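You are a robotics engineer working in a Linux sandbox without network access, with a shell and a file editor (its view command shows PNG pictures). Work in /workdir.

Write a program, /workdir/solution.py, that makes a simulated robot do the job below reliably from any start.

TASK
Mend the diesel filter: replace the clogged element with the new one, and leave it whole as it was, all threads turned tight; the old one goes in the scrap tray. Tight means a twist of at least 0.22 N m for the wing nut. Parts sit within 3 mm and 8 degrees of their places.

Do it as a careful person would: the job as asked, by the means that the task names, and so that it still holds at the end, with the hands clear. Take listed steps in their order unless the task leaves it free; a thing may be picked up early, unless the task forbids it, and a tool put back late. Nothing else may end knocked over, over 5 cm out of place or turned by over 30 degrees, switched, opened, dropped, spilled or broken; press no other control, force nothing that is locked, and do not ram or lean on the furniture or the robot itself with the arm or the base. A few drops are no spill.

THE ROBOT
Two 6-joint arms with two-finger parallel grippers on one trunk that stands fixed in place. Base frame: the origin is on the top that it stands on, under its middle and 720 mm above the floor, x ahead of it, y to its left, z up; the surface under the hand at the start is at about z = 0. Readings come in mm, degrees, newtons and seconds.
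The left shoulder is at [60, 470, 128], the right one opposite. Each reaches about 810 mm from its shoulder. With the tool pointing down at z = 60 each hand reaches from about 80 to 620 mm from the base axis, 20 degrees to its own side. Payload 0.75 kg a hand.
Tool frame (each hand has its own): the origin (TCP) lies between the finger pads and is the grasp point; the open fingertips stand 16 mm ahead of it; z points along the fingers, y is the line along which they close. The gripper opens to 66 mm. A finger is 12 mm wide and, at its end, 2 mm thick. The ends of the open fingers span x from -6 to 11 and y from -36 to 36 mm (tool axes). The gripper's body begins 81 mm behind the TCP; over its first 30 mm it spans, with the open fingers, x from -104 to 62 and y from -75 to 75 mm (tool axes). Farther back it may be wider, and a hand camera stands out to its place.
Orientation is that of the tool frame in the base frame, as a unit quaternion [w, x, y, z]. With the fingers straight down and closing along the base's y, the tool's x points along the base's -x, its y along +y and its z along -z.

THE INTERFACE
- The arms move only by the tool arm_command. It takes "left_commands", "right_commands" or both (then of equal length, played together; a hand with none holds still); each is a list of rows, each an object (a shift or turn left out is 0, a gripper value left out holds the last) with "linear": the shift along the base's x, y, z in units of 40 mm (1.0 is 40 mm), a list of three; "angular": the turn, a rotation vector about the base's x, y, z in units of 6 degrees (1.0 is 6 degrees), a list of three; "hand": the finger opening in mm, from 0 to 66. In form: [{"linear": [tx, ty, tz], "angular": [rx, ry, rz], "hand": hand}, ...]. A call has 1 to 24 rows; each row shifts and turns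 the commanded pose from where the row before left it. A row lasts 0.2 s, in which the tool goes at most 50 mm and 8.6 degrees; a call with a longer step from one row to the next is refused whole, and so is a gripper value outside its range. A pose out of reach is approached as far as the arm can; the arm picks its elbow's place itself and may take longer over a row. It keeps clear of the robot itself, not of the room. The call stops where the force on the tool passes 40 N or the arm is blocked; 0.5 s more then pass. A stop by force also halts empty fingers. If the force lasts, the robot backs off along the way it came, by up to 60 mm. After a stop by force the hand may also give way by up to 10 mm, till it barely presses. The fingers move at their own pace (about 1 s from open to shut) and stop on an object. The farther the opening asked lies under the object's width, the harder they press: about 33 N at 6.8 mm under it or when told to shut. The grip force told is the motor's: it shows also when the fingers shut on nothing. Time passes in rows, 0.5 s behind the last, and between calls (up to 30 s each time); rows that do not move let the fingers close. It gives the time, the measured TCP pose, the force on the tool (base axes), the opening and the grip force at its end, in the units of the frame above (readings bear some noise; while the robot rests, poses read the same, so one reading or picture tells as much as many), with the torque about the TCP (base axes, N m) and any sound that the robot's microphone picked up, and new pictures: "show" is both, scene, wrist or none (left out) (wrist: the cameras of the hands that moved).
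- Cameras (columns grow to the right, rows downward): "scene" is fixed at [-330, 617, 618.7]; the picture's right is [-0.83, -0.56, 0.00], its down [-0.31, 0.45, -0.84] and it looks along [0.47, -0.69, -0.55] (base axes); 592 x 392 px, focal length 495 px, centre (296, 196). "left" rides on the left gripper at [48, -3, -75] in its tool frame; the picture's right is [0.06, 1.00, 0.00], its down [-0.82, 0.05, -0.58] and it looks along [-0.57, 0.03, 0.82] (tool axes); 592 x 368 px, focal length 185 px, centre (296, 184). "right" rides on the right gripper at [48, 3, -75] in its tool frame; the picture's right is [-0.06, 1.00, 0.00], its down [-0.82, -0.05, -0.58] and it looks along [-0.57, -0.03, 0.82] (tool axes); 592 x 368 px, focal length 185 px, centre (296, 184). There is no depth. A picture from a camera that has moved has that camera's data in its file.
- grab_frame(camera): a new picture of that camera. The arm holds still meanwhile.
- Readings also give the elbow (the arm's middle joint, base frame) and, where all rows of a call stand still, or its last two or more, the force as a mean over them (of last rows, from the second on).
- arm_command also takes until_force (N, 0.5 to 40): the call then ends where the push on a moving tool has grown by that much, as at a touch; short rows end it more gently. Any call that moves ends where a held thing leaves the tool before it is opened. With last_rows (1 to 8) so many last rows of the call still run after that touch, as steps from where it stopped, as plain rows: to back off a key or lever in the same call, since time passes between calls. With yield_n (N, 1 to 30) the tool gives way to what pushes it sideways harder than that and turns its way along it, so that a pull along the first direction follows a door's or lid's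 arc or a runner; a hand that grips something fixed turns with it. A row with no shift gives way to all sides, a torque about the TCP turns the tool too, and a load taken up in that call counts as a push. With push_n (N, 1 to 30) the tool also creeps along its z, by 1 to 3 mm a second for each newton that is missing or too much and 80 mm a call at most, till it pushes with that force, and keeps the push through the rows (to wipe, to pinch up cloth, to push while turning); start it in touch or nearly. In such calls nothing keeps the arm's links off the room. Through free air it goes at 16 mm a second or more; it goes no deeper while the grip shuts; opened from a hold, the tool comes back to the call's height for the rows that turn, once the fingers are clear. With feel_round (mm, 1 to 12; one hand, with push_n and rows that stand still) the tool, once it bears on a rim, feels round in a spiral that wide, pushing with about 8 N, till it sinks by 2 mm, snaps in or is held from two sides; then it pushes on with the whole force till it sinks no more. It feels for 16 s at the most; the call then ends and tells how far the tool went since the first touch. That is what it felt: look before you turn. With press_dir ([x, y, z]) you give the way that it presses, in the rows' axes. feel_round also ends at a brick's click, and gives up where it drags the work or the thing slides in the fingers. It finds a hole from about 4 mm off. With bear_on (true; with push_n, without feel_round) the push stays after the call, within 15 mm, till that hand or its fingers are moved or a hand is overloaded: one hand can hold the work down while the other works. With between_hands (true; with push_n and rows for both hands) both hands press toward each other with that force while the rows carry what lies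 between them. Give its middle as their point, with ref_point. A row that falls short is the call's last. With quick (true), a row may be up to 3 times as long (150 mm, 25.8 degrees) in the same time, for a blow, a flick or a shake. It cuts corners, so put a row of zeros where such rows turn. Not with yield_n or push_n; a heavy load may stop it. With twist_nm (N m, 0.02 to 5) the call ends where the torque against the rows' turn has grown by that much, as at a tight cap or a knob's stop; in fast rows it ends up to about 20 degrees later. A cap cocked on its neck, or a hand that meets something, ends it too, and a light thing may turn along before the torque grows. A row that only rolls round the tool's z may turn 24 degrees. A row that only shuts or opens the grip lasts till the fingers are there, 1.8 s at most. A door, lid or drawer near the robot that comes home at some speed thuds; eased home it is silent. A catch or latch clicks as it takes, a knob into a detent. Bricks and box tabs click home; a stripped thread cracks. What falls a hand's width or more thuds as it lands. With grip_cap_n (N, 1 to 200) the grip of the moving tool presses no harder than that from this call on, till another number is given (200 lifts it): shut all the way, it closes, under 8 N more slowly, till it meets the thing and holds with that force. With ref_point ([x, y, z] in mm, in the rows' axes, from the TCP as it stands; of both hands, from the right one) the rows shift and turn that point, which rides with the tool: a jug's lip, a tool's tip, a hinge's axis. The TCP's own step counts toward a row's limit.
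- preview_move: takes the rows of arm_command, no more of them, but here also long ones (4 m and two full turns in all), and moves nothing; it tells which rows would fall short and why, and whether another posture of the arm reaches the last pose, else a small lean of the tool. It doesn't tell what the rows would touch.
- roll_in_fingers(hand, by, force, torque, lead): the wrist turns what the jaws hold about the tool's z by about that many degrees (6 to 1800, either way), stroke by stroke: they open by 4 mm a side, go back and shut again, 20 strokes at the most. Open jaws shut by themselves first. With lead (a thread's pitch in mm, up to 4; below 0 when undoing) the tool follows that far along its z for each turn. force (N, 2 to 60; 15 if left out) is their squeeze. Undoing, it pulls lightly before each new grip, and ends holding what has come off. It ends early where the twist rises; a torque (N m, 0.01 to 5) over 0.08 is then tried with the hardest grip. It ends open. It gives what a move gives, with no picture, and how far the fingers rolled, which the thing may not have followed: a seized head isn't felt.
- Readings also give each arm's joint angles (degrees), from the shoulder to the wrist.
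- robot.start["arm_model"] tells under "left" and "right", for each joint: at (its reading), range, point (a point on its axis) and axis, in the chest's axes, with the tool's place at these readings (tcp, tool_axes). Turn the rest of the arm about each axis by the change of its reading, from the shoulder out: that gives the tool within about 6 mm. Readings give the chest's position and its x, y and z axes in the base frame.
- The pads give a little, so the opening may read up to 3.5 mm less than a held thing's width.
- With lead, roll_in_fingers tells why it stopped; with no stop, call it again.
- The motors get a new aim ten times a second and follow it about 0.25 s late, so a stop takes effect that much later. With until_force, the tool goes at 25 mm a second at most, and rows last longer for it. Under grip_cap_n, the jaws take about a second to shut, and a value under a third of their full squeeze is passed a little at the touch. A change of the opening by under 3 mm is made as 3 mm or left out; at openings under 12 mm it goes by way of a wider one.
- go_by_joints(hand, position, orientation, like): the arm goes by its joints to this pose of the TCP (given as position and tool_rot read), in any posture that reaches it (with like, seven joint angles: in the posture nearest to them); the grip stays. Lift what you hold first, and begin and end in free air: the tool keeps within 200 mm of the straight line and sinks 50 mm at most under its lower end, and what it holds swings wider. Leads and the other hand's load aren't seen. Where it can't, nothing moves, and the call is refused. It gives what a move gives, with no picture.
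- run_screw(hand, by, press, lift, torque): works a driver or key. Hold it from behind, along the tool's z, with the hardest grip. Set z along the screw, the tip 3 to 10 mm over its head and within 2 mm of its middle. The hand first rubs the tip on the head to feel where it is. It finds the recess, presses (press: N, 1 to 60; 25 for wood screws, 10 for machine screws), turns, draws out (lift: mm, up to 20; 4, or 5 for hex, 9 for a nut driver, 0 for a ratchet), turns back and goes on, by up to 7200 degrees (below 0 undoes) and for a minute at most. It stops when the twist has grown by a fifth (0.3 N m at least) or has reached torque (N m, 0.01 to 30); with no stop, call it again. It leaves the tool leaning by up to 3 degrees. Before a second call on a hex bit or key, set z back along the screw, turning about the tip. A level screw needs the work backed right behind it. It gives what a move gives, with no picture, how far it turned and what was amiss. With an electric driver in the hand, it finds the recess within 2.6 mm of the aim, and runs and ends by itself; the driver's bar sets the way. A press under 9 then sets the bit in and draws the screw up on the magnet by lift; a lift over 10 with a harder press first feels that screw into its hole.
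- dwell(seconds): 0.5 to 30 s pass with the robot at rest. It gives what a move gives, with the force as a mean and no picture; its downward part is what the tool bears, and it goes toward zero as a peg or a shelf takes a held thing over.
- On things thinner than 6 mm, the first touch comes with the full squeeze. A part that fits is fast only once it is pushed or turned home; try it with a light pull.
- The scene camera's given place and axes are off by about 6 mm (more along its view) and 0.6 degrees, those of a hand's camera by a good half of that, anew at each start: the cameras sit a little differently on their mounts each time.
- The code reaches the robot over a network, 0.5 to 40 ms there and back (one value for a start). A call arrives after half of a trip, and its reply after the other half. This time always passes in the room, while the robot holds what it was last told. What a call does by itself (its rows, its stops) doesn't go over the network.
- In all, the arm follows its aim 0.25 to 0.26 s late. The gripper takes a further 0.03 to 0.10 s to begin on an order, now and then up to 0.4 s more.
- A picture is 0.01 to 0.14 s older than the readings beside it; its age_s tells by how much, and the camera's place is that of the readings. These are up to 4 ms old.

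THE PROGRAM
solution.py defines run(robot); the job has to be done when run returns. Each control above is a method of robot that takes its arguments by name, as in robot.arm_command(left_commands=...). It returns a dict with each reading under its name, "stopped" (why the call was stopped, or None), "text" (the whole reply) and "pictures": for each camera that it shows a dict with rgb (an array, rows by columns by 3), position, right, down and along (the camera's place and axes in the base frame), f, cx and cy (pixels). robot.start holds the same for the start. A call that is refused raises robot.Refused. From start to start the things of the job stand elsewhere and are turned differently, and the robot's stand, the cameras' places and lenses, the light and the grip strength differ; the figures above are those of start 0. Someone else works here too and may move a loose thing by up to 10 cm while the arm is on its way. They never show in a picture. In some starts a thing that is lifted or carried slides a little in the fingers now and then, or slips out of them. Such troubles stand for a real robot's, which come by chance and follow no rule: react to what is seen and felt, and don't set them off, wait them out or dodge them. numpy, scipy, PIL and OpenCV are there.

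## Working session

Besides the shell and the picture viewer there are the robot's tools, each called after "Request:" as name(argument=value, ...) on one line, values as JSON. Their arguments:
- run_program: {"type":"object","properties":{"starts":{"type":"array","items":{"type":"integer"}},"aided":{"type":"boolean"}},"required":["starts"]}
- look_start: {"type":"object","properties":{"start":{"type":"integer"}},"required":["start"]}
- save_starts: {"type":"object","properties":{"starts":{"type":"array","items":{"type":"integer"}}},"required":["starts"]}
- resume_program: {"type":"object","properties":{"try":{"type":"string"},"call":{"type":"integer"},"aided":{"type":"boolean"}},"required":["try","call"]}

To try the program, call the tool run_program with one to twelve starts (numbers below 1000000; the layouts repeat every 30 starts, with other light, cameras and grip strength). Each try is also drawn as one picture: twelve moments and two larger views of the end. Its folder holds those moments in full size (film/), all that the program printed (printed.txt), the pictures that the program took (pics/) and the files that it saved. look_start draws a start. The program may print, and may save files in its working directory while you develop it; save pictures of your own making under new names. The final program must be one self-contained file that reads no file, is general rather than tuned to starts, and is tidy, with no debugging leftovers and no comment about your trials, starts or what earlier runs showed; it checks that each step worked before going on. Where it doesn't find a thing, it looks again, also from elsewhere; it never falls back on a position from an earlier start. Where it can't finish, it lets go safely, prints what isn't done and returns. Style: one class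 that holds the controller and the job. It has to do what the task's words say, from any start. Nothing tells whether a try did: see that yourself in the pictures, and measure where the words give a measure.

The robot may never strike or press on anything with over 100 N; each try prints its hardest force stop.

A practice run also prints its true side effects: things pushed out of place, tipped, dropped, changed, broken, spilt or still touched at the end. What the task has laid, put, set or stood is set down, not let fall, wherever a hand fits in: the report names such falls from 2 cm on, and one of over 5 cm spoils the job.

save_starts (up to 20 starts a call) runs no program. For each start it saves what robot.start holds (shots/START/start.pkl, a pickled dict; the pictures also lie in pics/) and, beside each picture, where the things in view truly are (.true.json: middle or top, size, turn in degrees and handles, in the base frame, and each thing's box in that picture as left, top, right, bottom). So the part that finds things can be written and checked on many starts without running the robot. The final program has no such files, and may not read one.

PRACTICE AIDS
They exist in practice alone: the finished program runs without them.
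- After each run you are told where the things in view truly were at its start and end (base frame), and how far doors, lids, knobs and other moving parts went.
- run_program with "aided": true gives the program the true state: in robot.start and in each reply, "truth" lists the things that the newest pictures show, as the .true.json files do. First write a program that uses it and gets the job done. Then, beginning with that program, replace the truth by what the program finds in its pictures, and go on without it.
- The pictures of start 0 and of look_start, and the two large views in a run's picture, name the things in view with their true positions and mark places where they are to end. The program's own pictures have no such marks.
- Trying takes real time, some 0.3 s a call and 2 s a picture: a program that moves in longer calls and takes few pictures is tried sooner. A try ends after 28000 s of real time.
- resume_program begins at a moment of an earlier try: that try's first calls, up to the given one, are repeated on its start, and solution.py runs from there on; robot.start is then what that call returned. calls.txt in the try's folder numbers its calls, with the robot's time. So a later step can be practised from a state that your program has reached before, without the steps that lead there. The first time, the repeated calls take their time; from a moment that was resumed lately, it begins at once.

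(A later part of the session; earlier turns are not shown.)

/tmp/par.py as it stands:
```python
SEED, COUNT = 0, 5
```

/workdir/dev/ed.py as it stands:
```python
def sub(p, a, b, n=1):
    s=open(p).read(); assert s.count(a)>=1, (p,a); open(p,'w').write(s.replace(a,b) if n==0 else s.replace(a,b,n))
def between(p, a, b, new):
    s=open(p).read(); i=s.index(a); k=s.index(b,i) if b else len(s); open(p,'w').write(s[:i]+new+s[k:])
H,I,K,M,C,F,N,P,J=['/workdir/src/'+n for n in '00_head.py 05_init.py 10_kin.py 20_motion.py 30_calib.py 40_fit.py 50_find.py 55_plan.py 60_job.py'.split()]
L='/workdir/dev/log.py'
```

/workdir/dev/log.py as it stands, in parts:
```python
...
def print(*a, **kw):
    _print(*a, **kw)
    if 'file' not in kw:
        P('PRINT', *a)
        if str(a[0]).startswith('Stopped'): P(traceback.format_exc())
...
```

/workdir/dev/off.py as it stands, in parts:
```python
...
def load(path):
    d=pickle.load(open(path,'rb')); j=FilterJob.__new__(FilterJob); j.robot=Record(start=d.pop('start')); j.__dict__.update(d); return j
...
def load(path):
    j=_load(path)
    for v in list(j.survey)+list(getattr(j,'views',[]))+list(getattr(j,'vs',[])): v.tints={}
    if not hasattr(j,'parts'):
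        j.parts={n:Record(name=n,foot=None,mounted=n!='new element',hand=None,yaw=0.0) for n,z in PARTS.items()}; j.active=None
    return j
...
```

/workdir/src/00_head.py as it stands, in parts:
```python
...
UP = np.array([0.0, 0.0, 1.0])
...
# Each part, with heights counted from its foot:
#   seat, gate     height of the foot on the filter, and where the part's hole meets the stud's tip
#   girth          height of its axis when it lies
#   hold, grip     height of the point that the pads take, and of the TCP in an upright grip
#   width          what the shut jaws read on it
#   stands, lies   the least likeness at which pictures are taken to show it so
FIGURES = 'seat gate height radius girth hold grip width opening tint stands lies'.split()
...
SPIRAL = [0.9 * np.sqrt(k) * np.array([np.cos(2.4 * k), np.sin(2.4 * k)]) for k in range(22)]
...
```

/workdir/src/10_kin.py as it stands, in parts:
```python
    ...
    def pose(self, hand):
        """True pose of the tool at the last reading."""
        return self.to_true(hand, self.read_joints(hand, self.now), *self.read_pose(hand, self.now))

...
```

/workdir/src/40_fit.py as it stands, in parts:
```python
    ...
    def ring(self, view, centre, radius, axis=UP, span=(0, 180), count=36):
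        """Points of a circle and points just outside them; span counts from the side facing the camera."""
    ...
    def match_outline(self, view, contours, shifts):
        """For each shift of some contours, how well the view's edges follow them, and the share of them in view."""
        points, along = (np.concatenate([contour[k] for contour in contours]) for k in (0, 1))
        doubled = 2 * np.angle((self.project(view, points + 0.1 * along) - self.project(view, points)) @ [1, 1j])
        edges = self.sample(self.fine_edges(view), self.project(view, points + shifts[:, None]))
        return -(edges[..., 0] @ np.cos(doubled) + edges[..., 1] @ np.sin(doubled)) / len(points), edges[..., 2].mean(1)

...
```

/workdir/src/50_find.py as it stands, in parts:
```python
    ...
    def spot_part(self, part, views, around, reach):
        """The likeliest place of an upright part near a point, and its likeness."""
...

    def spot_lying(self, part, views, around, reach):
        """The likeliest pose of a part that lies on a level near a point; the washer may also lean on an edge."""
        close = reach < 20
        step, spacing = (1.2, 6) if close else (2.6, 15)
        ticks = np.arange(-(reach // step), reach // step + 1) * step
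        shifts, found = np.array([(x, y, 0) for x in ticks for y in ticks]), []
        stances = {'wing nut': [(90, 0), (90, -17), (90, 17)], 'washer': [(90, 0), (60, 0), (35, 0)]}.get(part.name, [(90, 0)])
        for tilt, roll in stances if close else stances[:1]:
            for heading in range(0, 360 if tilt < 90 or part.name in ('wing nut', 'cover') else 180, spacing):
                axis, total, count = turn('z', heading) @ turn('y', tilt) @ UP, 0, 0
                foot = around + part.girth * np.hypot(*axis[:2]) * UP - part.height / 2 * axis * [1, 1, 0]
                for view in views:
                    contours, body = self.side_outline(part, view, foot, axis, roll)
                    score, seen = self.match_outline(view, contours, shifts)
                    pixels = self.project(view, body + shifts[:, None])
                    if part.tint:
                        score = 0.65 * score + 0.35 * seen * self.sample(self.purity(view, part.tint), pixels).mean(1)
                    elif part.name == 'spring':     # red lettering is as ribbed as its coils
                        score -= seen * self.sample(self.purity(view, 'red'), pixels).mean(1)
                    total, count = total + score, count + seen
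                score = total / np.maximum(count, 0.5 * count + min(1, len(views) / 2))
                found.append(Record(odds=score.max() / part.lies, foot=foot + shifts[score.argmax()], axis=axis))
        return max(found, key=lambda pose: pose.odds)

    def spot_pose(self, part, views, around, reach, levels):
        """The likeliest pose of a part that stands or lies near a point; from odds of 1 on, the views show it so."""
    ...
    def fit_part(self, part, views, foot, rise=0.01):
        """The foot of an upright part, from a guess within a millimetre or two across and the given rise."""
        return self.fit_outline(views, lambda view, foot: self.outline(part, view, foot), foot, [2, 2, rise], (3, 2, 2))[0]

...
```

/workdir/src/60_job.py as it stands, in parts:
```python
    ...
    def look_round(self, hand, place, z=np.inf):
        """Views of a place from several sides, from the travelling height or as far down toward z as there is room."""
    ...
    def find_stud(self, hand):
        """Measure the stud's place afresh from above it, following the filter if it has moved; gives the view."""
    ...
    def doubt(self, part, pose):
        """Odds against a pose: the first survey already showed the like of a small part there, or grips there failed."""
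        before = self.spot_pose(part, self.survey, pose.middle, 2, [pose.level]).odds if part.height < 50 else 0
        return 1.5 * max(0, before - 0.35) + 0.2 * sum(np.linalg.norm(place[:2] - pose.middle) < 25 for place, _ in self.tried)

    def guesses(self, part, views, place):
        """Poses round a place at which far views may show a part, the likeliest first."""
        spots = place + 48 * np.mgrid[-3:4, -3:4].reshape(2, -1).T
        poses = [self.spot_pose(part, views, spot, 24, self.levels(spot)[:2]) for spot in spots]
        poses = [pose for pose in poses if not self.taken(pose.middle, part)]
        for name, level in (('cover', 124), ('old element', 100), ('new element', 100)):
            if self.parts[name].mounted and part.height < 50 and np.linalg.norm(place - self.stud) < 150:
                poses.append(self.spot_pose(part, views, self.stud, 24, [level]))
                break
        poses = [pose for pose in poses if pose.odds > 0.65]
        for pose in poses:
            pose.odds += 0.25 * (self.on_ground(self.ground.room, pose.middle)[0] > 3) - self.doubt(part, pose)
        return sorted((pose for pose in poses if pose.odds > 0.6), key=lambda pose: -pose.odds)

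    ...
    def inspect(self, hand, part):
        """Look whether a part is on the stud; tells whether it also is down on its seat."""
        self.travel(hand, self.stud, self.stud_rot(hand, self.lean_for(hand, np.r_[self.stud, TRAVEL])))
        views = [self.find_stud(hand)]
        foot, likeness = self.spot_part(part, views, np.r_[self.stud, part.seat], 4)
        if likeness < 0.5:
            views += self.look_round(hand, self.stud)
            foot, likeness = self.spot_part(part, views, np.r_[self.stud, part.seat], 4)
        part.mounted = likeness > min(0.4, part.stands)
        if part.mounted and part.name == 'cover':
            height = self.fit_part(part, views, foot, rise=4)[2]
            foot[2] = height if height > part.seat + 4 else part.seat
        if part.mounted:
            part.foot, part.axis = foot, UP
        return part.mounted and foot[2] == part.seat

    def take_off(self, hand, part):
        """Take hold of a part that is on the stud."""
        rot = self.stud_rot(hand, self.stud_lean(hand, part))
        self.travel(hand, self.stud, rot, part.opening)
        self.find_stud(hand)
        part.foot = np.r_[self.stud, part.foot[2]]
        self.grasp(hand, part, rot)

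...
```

View /tmp/m.png

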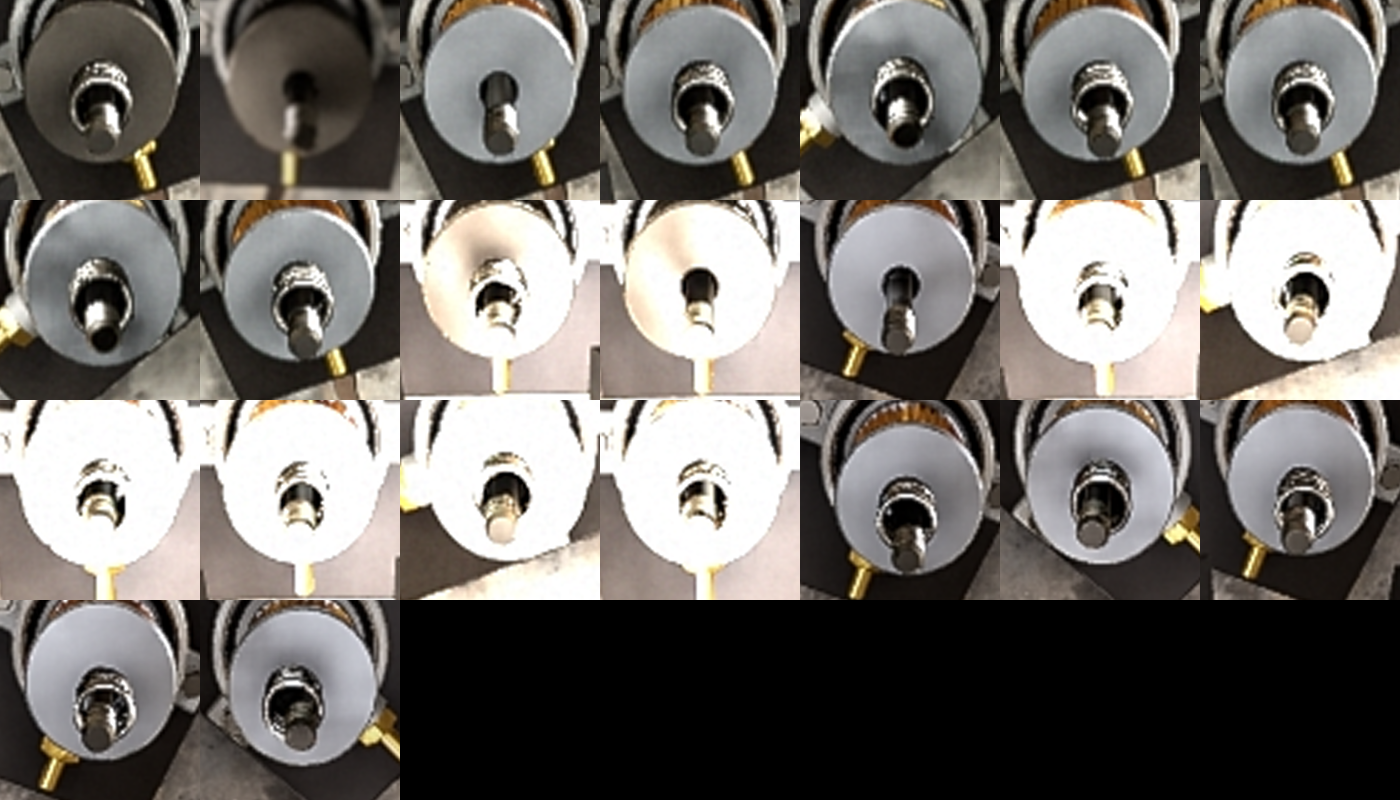

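```bash
cd /workdir; cat > /tmp/e.py <<'E'
exec(open('/workdir/dev/ed.py').read())
between(H,'''#   stands, lies   the''','''WING = ''','''#   stands, lies, sits   the least likeness at which pictures are taken to show it so; it sits on the stud
FIGURES = 'seat gate height radius girth hold grip width opening tint stands lies sits'.split()
PARTS = {
    'wing nut': (137, 143, 21, 23, 8, 17, 22.5, 43.0, 58, 'brass', 0.5, 0.36, 0.5),
    'washer': (134, 143, 3, 12, 12, 1.5, 16, 22.2, 40, 'copper', 0.5, 0.58, 0.6),
    'cover': (40, 62, 94, 29, 29, 62, 70, 56.6, 66, 'green', 0.55, 0.48, 0.38),
    'spring': (100, 143, 19, 8, 8, 11, 21, 15.8, 34, None, 0.35, 0.33, 0.36),
    'old element': (40, 143, 60, 23, 22, 44, 51, 42.5, 62, None, 0.42, 0.44, 0.42),
    'new element': (40, 143, 60, 23, 22, 44, 51, 42.0, 62, None, 0.42, 0.44, 0.42),
}
''')
between(H,'#   seat, gate ','#   stands, lies','''#   seat, gate           height of the foot on the filter, and where the part's hole meets the stud's tip
#   girth                height of its axis when it lies
#   hold, grip           height of the point that the pads take, and of the TCP in an upright grip
#   width                what the shut jaws read on it
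''')
sub(N,'''    def spot_lying(''','''    def seat_likeness(self, part, view):
        """How much a view shows a part on its seat; of the spring, only the sides of its top stand out there."""
        foot = np.r_[self.stud, part.seat]
        if part.name != 'spring':
            return self.spot_part(part, [view], foot, 4)[1]
        rim = self.ring(view, foot + 18.5 * UP, 8.1, UP, (60, 150), 20)
        return self.match_outline(view, [rim], np.array([np.r_[0.6 * offset, 0] for offset in SPIRAL]))[0].max()

    def spot_lying(''')
between(J,'''        views = [self.find_stud(hand)]
        foot, likeness = self.spot_part(part, views, np.r_[self.stud, part.seat], 4)''','''    def take_off(''','''        views, foot = [self.find_stud(hand)], np.r_[self.stud, part.seat]
        if self.seat_likeness(part, views[0]) < part.sits:
            views += self.look_round(hand, self.stud)
        part.mounted = np.median([self.seat_likeness(part, view) for view in views]) >= part.sits
        if part.mounted and part.name == 'cover':
            height = self.fit_part(part, views, foot, rise=4)[2]
            foot[2] = height if height > part.seat + 4 else part.seat
        if part.mounted:
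            part.foot, part.axis = foot, UP
        return part.mounted and foot[2] == part.seat

''')
sub(J,"        views, foot = [self.find_stud(hand)], np.r_[self.stud, part.seat]\n","        views = [self.find_stud(hand)]\n        foot = np.r_[self.stud, part.seat]\n")
sub(J,'''        for name, level in (('cover', 124), ('old element', 100), ('new element', 100)):''','''        for name, levels in (('cover', (124, 134)), ('old element', [100]), ('new element', [100])):''')
sub(J,"self.spot_pose(part, views, self.stud, 24, [level]))","self.spot_pose(part, views, self.stud, 24, levels))")
sub(J,'''        before = self.spot_pose(part, self.survey, pose.middle, 2, [pose.level]).odds if part.height < 50 else 0
''','''        before = self.spot_pose(part, self.survey, pose.middle, 2, [pose.level]).odds if pose.level + part.height < 50 else 0
''')
E
python3 /tmp/e.py; cat > /tmp/a.py <<'E'
exec(open('/workdir/dev/off.py').read())
j=load('/workdir/runs/043_start134/state.pkl'); D=pickle.load(open('/tmp/insp.pkl','rb'))
for name,tn,below in (('spring','filter spring',('filter cover',)),('washer','copper washer',('wing nut',)),('wing nut','wing nut',()),('cover','filter cover',('copper washer',)),('new element','element',('filter spring','filter cover'))):
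  part=j.parts[name]; R={True:[],False:[]}
  for run,i,v,stud,on,white in D:
    if any(b in on for b in below): continue
    j.white=white; v.tints={}; j.stud=stud
    R[any(tn in n for n in on)].append((round(float(j.seat_likeness(part,v)),2),run[4:],i)); v.tints={}
  print(name,part.sits,len(R[True]),sorted(R[True])[:4],len(R[False]),sorted(R[False])[-4:])
E
python3 /tmp/a.py
```

```text
spring 0.36 92 [(0.42, 'start134', 61), (0.47, 'start19', 51), (0.49, 'start134', 58), (0.49, 'start46', 36)] 57 [(0.24, 'start25', 50), (0.25, 'start133', 39), (0.28, 'start56', 39), (0.29, 'start90', 52)]
washer 0.6 54 [(0.52, 'start134', 69), (0.53, 'start134', 70), (0.72, 'start29', 29), (0.73, 'start29', 30)] 229 [(0.32, 'start93', 96), (0.33, 'start135', 52), (0.33, 'start91', 60), (0.33, 'start93', 80)]
wing nut 0.5 116 [(0.53, 'start19', 16), (0.6, 'start29', 16), (0.62, 'start29', 16), (0.64, 'start132', 16)] 283 [(0.41, 'start93', 96), (0.43, 'start56', 55), (0.43, 'start56', 56), (0.44, 'start134', 72)]
cover 0.38 80 [(0.42, 'start46', 33), (0.51, 'start46', 71), (0.53, 'start46', 67), (0.54, 'start46', 53)] 149 [(0.21, 'start93', 80), (0.22, 'start25', 36), (0.22, 'start25', 54), (0.23, 'start46', 107)]
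new element 0.42 57 [(0.62, 'start29', 39), (0.63, 'start133', 39), (0.63, 'start29', 39), (0.64, 'start72', 83)] 0 []
```

```bash
cd /workdir; sed -i "s/'green', 0.55, 0.48, 0.38)/'green', 0.55, 0.48, 0.34)/" src/00_head.py; echo "SEED, COUNT = 1, 4" > /tmp/par.py; dev/mk.sh dev/log.py dev/exp_slip.py /tmp/par.py
```

```text
(no output)
```

Request:
run_program(starts=[156,158,169,174,177,179,140,142], aided=true)

```text
start 156: the program ran to its end; ended at 1045 s after 548 calls; force stops 0; side effects: df bowl on the floor; picture: runs/044_start156/film.png
truly, at the start (base frame, mm): filter head middle [152.0, -21.0, 72.0], turned 115.0 degrees; new element middle [142.0, -188.0, 39.0], turned 42.0 degrees; filter cover middle [152.0, -21.0, 87.0], turned 115.0 degrees; wing nut middle [152.0, -21.0, 147.0], turned 115.0 degrees; scrap top [163.0, 220.0, 4.0], turned 127.0 degrees; scrap tray middle [163.0, 220.0, 18.0], turned 127.0 degrees; filter board middle [152.0, -241.0, 11.0], turned 71.0 degrees
truly, at the end (base frame, mm): filter head middle [152.0, -21.0, 72.0], turned 115.0 degrees; new element middle [142.0, -188.0, 39.0], turned 42.0 degrees; filter cover middle [1736.0, 396.0, -691.0], turned 26.0 degrees; copper washer middle [73.0, 134.0, 2.0], turned -126.0 degrees; clogged element middle [152.0, -21.0, 70.0], turned 115.0 degrees; scrap top [162.0, 232.0, 4.0], turned 125.0 degrees; scrap tray middle [162.0, 232.0, 18.0], turned 125.0 degrees; filter board middle [152.0, -241.0, 11.0], turned 71.0 degrees
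truly, parts that move: ball stud turns from 0 (shut) to 22 (open) degrees: -0 at the start, -0 to -0 on the way, -0 at the end
DROP strip(cover) [165.  97. 236.]
Trying again: the cover has left the fingers.
Stopped: the cover does not show. Not done: take off the cover; take off the spring; put the old element in the scrap tray; put on the new element; put on the spring; put on the cover; put on the washer; screw the wing nut tight.

start 158: the program ran to its end; ended at 1013 s after 609 calls; force stops 0; side effects: none; picture: runs/044_start158/film.png
truly, at the start (base frame, mm): filter head middle [156.0, 9.0, 72.0], turned -68.0 degrees; new element middle [114.0, 279.0, 39.0], turned 32.0 degrees; filter cover middle [156.0, 9.0, 87.0], turned -68.0 degrees; copper washer middle [156.0, 9.0, 135.0], turned -68.0 degrees; wing nut middle [156.0, 9.0, 147.0], turned -68.0 degrees; scrap top [104.0, -199.0, 4.0], turned -117.0 degrees; leaflet middle [391.0, 69.0, 133.0], turned -94.0 degrees; scrap tray middle [104.0, -199.0, 18.0], turned -117.0 degrees; pebble middle [561.0, -297.0, 4.0], turned -13.0 degrees; filter board middle [59.0, 291.0, 11.0], turned -92.0 degrees; pebble middle [600.0, -127.0, 5.0], turned 53.0 degrees; pebble middle [605.0, -66.0, 4.0], turned -71.0 degrees
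truly, at the end (base frame, mm): filter head middle [156.0, 10.0, 72.0], turned -68.0 degrees; new element middle [114.0, 279.0, 39.0], turned 32.0 degrees; filter cover middle [155.0, 10.0, 92.0], turned -68.0 degrees; copper washer middle [214.0, 199.0, 2.0], turned 102.0 degrees; wing nut middle [195.0, 115.0, 11.0], turned -16.0 degrees; scrap top [104.0, -199.0, 4.0], turned -117.0 degrees; filter board middle [59.0, 291.0, 11.0], turned -92.0 degrees; scrap tray middle [104.0, -199.0, 18.0], turned -117.0 degrees; leaflet middle [391.0, 69.0, 133.0], turned -94.0 degrees; thick short bolt middle [452.0, 469.0, 11.0], turned 67.0 degrees; thin short bolt middle [478.0, 505.0, 9.0], turned 105.0 degrees; big nut middle [469.0, 521.0, 9.0], turned -70.0 degrees; pebble middle [561.0, -297.0, 4.0], turned -13.0 degrees
truly, parts that move: ball stud turns from 0 (shut) to 22 (open) degrees: -0 at the start, -0 to -0 on the way, -0 at the end
DROP strip(wing nut) [196. 117. 191.]
Trying again: the wing nut has left the fingers.
Trying again: the cover has left the fingers.
Trying again: the left arm did not get there: out of reach.
Trying again: the right arm did not get there: out of reach.
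Trying again: the right arm did not get there: out of reach.
Trying again: the right arm did not get there: out of reach.
Trying again: the right arm did not get there: out of reach.
Trying again: the right arm did not get there: out of reach.
Trying again: the right arm did not get there: out of reach.
Trying again: the right arm did not get there: out of reach.
Trying again: the right arm did not get there: out of reach.
Trying again: the right arm did not get there: out of reach.
Trying again: the right arm did not get there: out of reach.
Trying again: the right arm did not get there: out of reach.
Trying again: the right arm did not get there: out of reach.
Trying again: the right arm did not get there: out of reach.
Trying again: the right arm did not get there: out of reach.
Stopped: the spring could not be handled. Not done: take off the spring; put the old element in the scrap tray; put on the new element; put on the spring; put on the cover; put on the washer; screw the wing nut tight.
While withdrawing: a move was refused: row 1 steps farther than a row can; nothing moved.

start 169: the program ran to its end; ended at 6552 s after 3446 calls; force stops 0; side effects: none; picture: runs/044_start169/film.png
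truly, at the start (base frame, mm): filter head middle [138.0, 31.0, 72.0], turned 93.0 degrees; new element middle [75.0, -175.0, 39.0], turned 9.0 degrees; filter cover middle [138.0, 31.0, 87.0], turned 93.0 degrees; copper washer middle [138.0, 31.0, 135.0], turned 93.0 degrees; wing nut middle [138.0, 31.0, 147.0], turned 93.0 degrees; scrap top [118.0, 240.0, 4.0], turned 105.0 degrees; scrap tray middle [118.0, 240.0, 18.0], turned 105.0 degrees
truly, at the end (base frame, mm): filter head middle [138.0, 31.0, 72.0], turned 93.0 degrees; new element middle [138.0, 31.0, 70.0], turned 18.0 degrees; filter spring middle [171.0, 124.0, 10.0], turned 4.0 degrees; filter cover middle [225.0, 298.0, 47.0], turned -12.0 degrees; copper washer middle [200.0, 143.0, 2.0], turned 105.0 degrees; wing nut middle [9.0, 155.0, 11.0], turned -98.0 degrees; clogged element middle [120.0, 239.0, 34.0], turned 173.0 degrees; scrap top [116.0, 245.0, 4.0], turned 106.0 degrees; scrap tray middle [116.0, 245.0, 18.0], turned 106.0 degrees; filter board middle [126.0, -173.0, 11.0], turned 85.0 degrees
DROP strip(spring) [161. 170. 190.]
Trying again: the spring has left the fingers.
DROP mount(spring) [156. 146. 189.]
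Trying again: the spring has left the fingers.
Trying again: the fingers met something beside the spring.
Trying again: the fingers met something beside the spring.
Trying again: the fingers met something beside the spring.
Trying again: the fingers did not shut on the spring.
Trying again: the fingers did not shut on the spring.
Trying again: the fingers met something beside the spring.
Stopped: the spring does not show. Not done: put on the spring; put on the cover; put on the washer; screw the wing nut tight.

start 174: the program ran to its end; ended at 1788 s after 1247 calls; force stops 0; side effects: none; picture: runs/044_start174/film.png
truly, at the start (base frame, mm): filter head middle [130.0, 11.0, 72.0], turned 83.0 degrees; new element middle [59.0, -196.0, 39.0], turned -54.0 degrees; filter cover middle [130.0, 11.0, 87.0], turned 83.0 degrees; wing nut middle [130.0, 11.0, 147.0], turned 83.0 degrees; scrap top [128.0, 239.0, 4.0], turned 122.0 degrees; scrap tray middle [128.0, 239.0, 18.0], turned 122.0 degrees; filter board middle [100.0, -224.0, 11.0], turned 102.0 degrees
truly, at the end (base frame, mm): filter head middle [130.0, 14.0, 72.0], turned 83.0 degrees; filter cover middle [130.0, 13.0, 87.0], turned 84.0 degrees; copper washer middle [130.0, 14.0, 135.0], turned -67.0 degrees; wing nut middle [130.0, 14.0, 147.0], turned -176.0 degrees; clogged element middle [128.0, 237.0, 34.0], turned 47.0 degrees; scrap top [132.0, 228.0, 4.0], turned 124.0 degrees; scrap tray middle [132.0, 228.0, 18.0], turned 124.0 degrees; filter board middle [100.0, -224.0, 11.0], turned 102.0 degrees
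DROP strip(washer) [111. 190. 190.]
Trying again: the washer has left the fingers.
Trying again: the washer does not stand where it should.
DROP strip(spring) [130.  17. 169.]
Trying again: the spring has left the fingers.
DROP mount(washer) [ 53. 141. 160.]
Trying again: the washer has left the fingers.
DROP fasten(wing nut) [185. 137. 179.]
Trying again: the wing nut has left the fingers.
The filter is mended and the old element is in the scrap tray.

start 177: the program ran to its end; ended at 2625 s after 1549 calls; force stops 0; side effects: none; picture: runs/044_start177/film.png
truly, at the start (base frame, mm): filter head middle [161.0, -10.0, 72.0], turned 124.0 degrees; new element middle [159.0, -197.0, 39.0], turned 157.0 degrees; filter cover middle [161.0, -10.0, 87.0], turned 124.0 degrees; scrap top [110.0, 223.0, 4.0], turned 117.0 degrees; scrap tray middle [110.0, 223.0, 18.0], turned 117.0 degrees; filter board middle [130.0, -243.0, 11.0], turned 64.0 degrees
truly, at the end (base frame, mm): filter head middle [161.0, -9.0, 72.0], turned 124.0 degrees; filter cover middle [161.0, -8.0, 87.0], turned 110.0 degrees; clogged element middle [111.0, 222.0, 34.0], turned 78.0 degrees; scrap top [110.0, 223.0, 4.0], turned 117.0 degrees; filter board middle [130.0, -243.0, 11.0], turned 64.0 degrees; scrap tray middle [110.0, 223.0, 18.0], turned 117.0 degrees
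truly, parts that move: ball stud turns from 0 (shut) to 22 (open) degrees: -0 at the start, -0 to -0 on the way, -0 at the end
DROP strip(cover) [157.  -9. 141.]
Trying again: the cover has shifted in the fingers.
Trying again: the cover has swung in the fingers.
DROP mount(new element) [ 155. -194.   82.]
Trying again: the new element has swung in the fingers.
Trying again: the new element has swung in the fingers.
DROP mount(washer) [ -17. -201.   64.]
Trying again: the washer has left the fingers.
DROP fasten(wing nut) [188. 119. 190.]
Trying again: the wing nut has left the fingers.
Trying again: the right arm did not get there: out of reach.
Trying again: the right arm did not get there: out of reach.
Stopped: the wing nut does not show. Not done: screw the wing nut tight.

start 179: the program ran to its end; ended at 1269 s after 997 calls; force stops 0; side effects: none; picture: runs/044_start179/film.png
truly, at the start (base frame, mm): filter head middle [135.0, 33.0, 72.0], turned 99.0 degrees; new element middle [123.0, -259.0, 39.0], turned -158.0 degrees; filter cover middle [135.0, 33.0, 87.0], turned 99.0 degrees; copper washer middle [135.0, 33.0, 135.0], turned 99.0 degrees; wing nut middle [135.0, 33.0, 147.0], turned 99.0 degrees; scrap top [136.0, 253.0, 4.0], turned 61.0 degrees; scrap tray middle [136.0, 253.0, 18.0], turned 61.0 degrees
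truly, at the end (base frame, mm): filter head middle [135.0, 33.0, 72.0], turned 99.0 degrees; filter cover middle [136.0, 32.0, 87.0], turned 100.0 degrees; copper washer middle [136.0, 33.0, 135.0], turned 99.0 degrees; wing nut middle [135.0, 33.0, 147.0], turned -174.0 degrees; clogged element middle [137.0, 250.0, 34.0], turned 135.0 degrees; scrap top [136.0, 253.0, 4.0], turned 61.0 degrees; scrap tray middle [136.0, 253.0, 18.0], turned 61.0 degrees; filter board middle [105.0, -200.0, 11.0], turned 92.0 degrees
DROP strip(washer) [ 30. 140. 172.]
Trying again: the washer has left the fingers.
DROP strip(spring) [213. -84.  32.]
DROP scrap(old element) [128.  28. 200.]
Trying again: the old element has left the fingers.
DROP mount(new element) [ 114. -260.  175.]
Trying again: the new element has left the fingers.
Trying again: the spring does not stand where it should.
The filter is mended and the old element is in the scrap tray.

start 140: the program ran to its end; ended at 1814 s after 1176 calls; force stops 0; side effects: none; picture: runs/044_start140/film.png
truly, at the start (base frame, mm): filter head middle [166.0, -21.0, 72.0], turned -98.0 degrees; new element middle [131.0, 179.0, 39.0], turned 25.0 degrees; filter cover middle [166.0, -21.0, 87.0], turned -98.0 degrees; wing nut middle [166.0, -21.0, 147.0], turned -98.0 degrees; scrap top [97.0, -253.0, 4.0], turned -109.0 degrees; thick short bolt middle [502.0, 419.0, 11.0], turned 67.0 degrees; big nut middle [519.0, 471.0, 9.0], turned -70.0 degrees; thin short bolt middle [528.0, 455.0, 9.0], turned 105.0 degrees; ball stud middle [594.0, 462.0, 16.0], turned to -0.0 degrees (shut 0.0, open 22.0); bolt nut middle [611.0, 520.0, 12.0], turned -94.0 degrees; ball joint middle [630.0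, 447.0, 14.0], turned 122.0 degrees; long bright bolt middle [638.0, 494.0, 13.0], turned 86.0 degrees; leaflet middle [432.0, -31.0, 133.0], turned -96.0 degrees; longer dark bolt middle [649.0, 517.0, 13.0], turned -94.0 degrees; longest bolt middle [665.0, 538.0, 12.0], turned 85.0 degrees; bolt nut middle [653.0, 574.0, 12.0], turned -97.0 degrees
truly, at the end (base frame, mm): filter head middle [166.0, -21.0, 72.0], turned -98.0 degrees; new element middle [131.0, 179.0, 39.0], turned 25.0 degrees; filter spring middle [166.0, -21.0, 110.0], turned -98.0 degrees; filter cover middle [228.0, -284.0, 28.0], turned 17.0 degrees; copper washer middle [197.0, -125.0, 2.0], turned 33.0 degrees; wing nut middle [227.0, -159.0, 11.0], turned -159.0 degrees; clogged element middle [166.0, -21.0, 70.0], turned -98.0 degrees; scrap top [91.0, -251.0, 4.0], turned -107.0 degrees; scrap tray middle [91.0, -251.0, 18.0], turned -107.0 degrees; filter board middle [86.0, 221.0, 11.0], turned -103.0 degrees; thick short bolt middle [502.0, 419.0, 11.0], turned 67.0 degrees; leaflet middle [439.0, -31.0, 133.0], turned -95.0 degrees; thin short bolt middle [528.0, 455.0, 9.0], turned 105.0 degrees
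truly, parts that move: ball stud turns from 0 (shut) to 22 (open) degrees: -0 at the start, -0 to -0 on the way, -0 at the end
DROP strip(washer) [ 204. -132.  194.]
Trying again: the washer has left the fingers.
DROP strip(cover) [ 189. -106.  237.]
Trying again: the cover has left the fingers.
Trying again: the cover does not stand where it should.
Trying again: the cover does not stand where it should.
Trying again: the cover does not stand where it should.
Trying again: the cover does not stand where it should.
Trying again: the cover does not stand where it should.
Trying again: the cover has left the fingers.
Trying again: the cover does not stand where it should.
Trying again: the cover does not stand where it should.
Trying again: the cover has left the fingers.
Trying again: the cover does not stand where it should.
Trying again: the cover does not stand where it should.
Trying again: the cover does not stand where it should.
Trying again: the cover does not stand where it should.
Stopped: the cover could not be handled. Not done: take off the cover; take off the spring; put the old element in the scrap tray; put on the new element; put on the spring; put on the cover; put on the washer; screw the wing nut tight.

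start 142: the program ran to its end; ended at 2961 s after 1956 calls; force stops 0; side effects: none; picture: runs/044_start142/film.png
truly, at the start (base frame, mm): filter head middle [227.0, -22.0, 72.0], turned -107.0 degrees; new element middle [166.0, 200.0, 39.0], turned 68.0 degrees; filter cover middle [227.0, -22.0, 87.0], turned -107.0 degrees; copper washer middle [227.0, -22.0, 135.0], turned -107.0 degrees; wing nut middle [227.0, -22.0, 147.0], turned -107.0 degrees; scrap top [59.0, -223.0, 4.0], turned -104.0 degrees; leaflet middle [437.0, -70.0, 133.0], turned -89.0 degrees; thick short bolt middle [502.0, 419.0, 11.0], turned 67.0 degrees; big nut middle [519.0, 471.0, 9.0], turned -70.0 degrees; thin short bolt middle [528.0, 455.0, 9.0], turned 105.0 degrees; scrap tray middle [59.0, -223.0, 18.0], turned -104.0 degrees; ball stud middle [594.0, 462.0, 16.0], turned to -0.0 degrees (shut 0.0, open 22.0); filter board middle [127.0, 219.0, 11.0], turned -75.0 degrees; ball joint middle [630.0, 447.0, 14.0], turned 122.0 degrees
truly, at the end (base frame, mm): filter head middle [226.0, -28.0, 72.0], turned -108.0 degrees; new element middle [226.0, -27.0, 70.0], turned 78.0 degrees; filter cover middle [226.0, -28.0, 87.0], turned -103.0 degrees; copper washer middle [226.0, -28.0, 135.0], turned -90.0 degrees; wing nut middle [226.0, -28.0, 147.0], turned -156.0 degrees; clogged element middle [58.0, -222.0, 34.0], turned -163.0 degrees; scrap top [57.0, -232.0, 4.0], turned -104.0 degrees; filter board middle [127.0, 219.0, 11.0], turned -75.0 degrees; scrap tray middle [57.0, -232.0, 18.0], turned -104.0 degrees; thick short bolt middle [502.0, 419.0, 11.0], turned 67.0 degrees; leaflet middle [440.0, -70.0, 133.0], turned -88.0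 degrees; thin short bolt middle [528.0, 455.0, 9.0], turned 105.0 degrees
truly, parts that move: ball stud turns from 0 (shut) to 22 (open) degrees: -0 at the start, -0 to -0 on the way, -0 at the end
DROP strip(wing nut) [ 259. -173.  191.]
Trying again: the wing nut has left the fingers.
Trying again: the spring has left the fingers.
Trying again: the fingers did not shut on the spring.
Trying again: the spring does not stand where it should.
DROP mount(new element) [170. 157. 219.]
Trying again: the new element has left the fingers.
DROP mount(spring) [ 180. -236.   52.]
Trying again: the spring has left the fingers.
Trying again: the spring does not stand where it should.
DROP fasten(wing nut) [ 258. -155.  188.]
Trying again: the wing nut has left the fingers.
The filter is mended and the old element is in the scrap tray.
```

```bash
cd /workdir; ls runs | tail -20; wc -l src/*; cat dev/show.sh; cat dev/mk.sh
```

```text
042_start46
042_start56
042_start64
042_start72
043_start131
043_start132
043_start133
043_start134
043_start135
043_start25
043_start46
043_start72
044_start140
044_start142
044_start156
044_start158
044_start169
044_start174
044_start177
044_start179
  103 src/00_head.py
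    8 src/05_init.py
   94 src/10_kin.py
  174 src/20_motion.py
  149 src/30_calib.py
  186 src/40_fit.py
  195 src/50_find.py
  200 src/55_plan.py
  616 src/60_job.py
 1725 total
#!/bin/bash
# show.sh run from-pattern [width]
awk -v pat="$2" '$0 ~ pat {on=1} on' /workdir/runs/$1/out.txt | cut -c1-${3:-170} | sed -E 's/ +/ /g; s/ \]/]/g; s/\[ /[/g; s/-> None//'
#!/bin/bash
# usage: mk.sh experiment.py
cd /workdir; cat src/[0-9]*.py > solution.py; echo >> solution.py; cat "$@" >> solution.py; python3 -m py_compile solution.py
```

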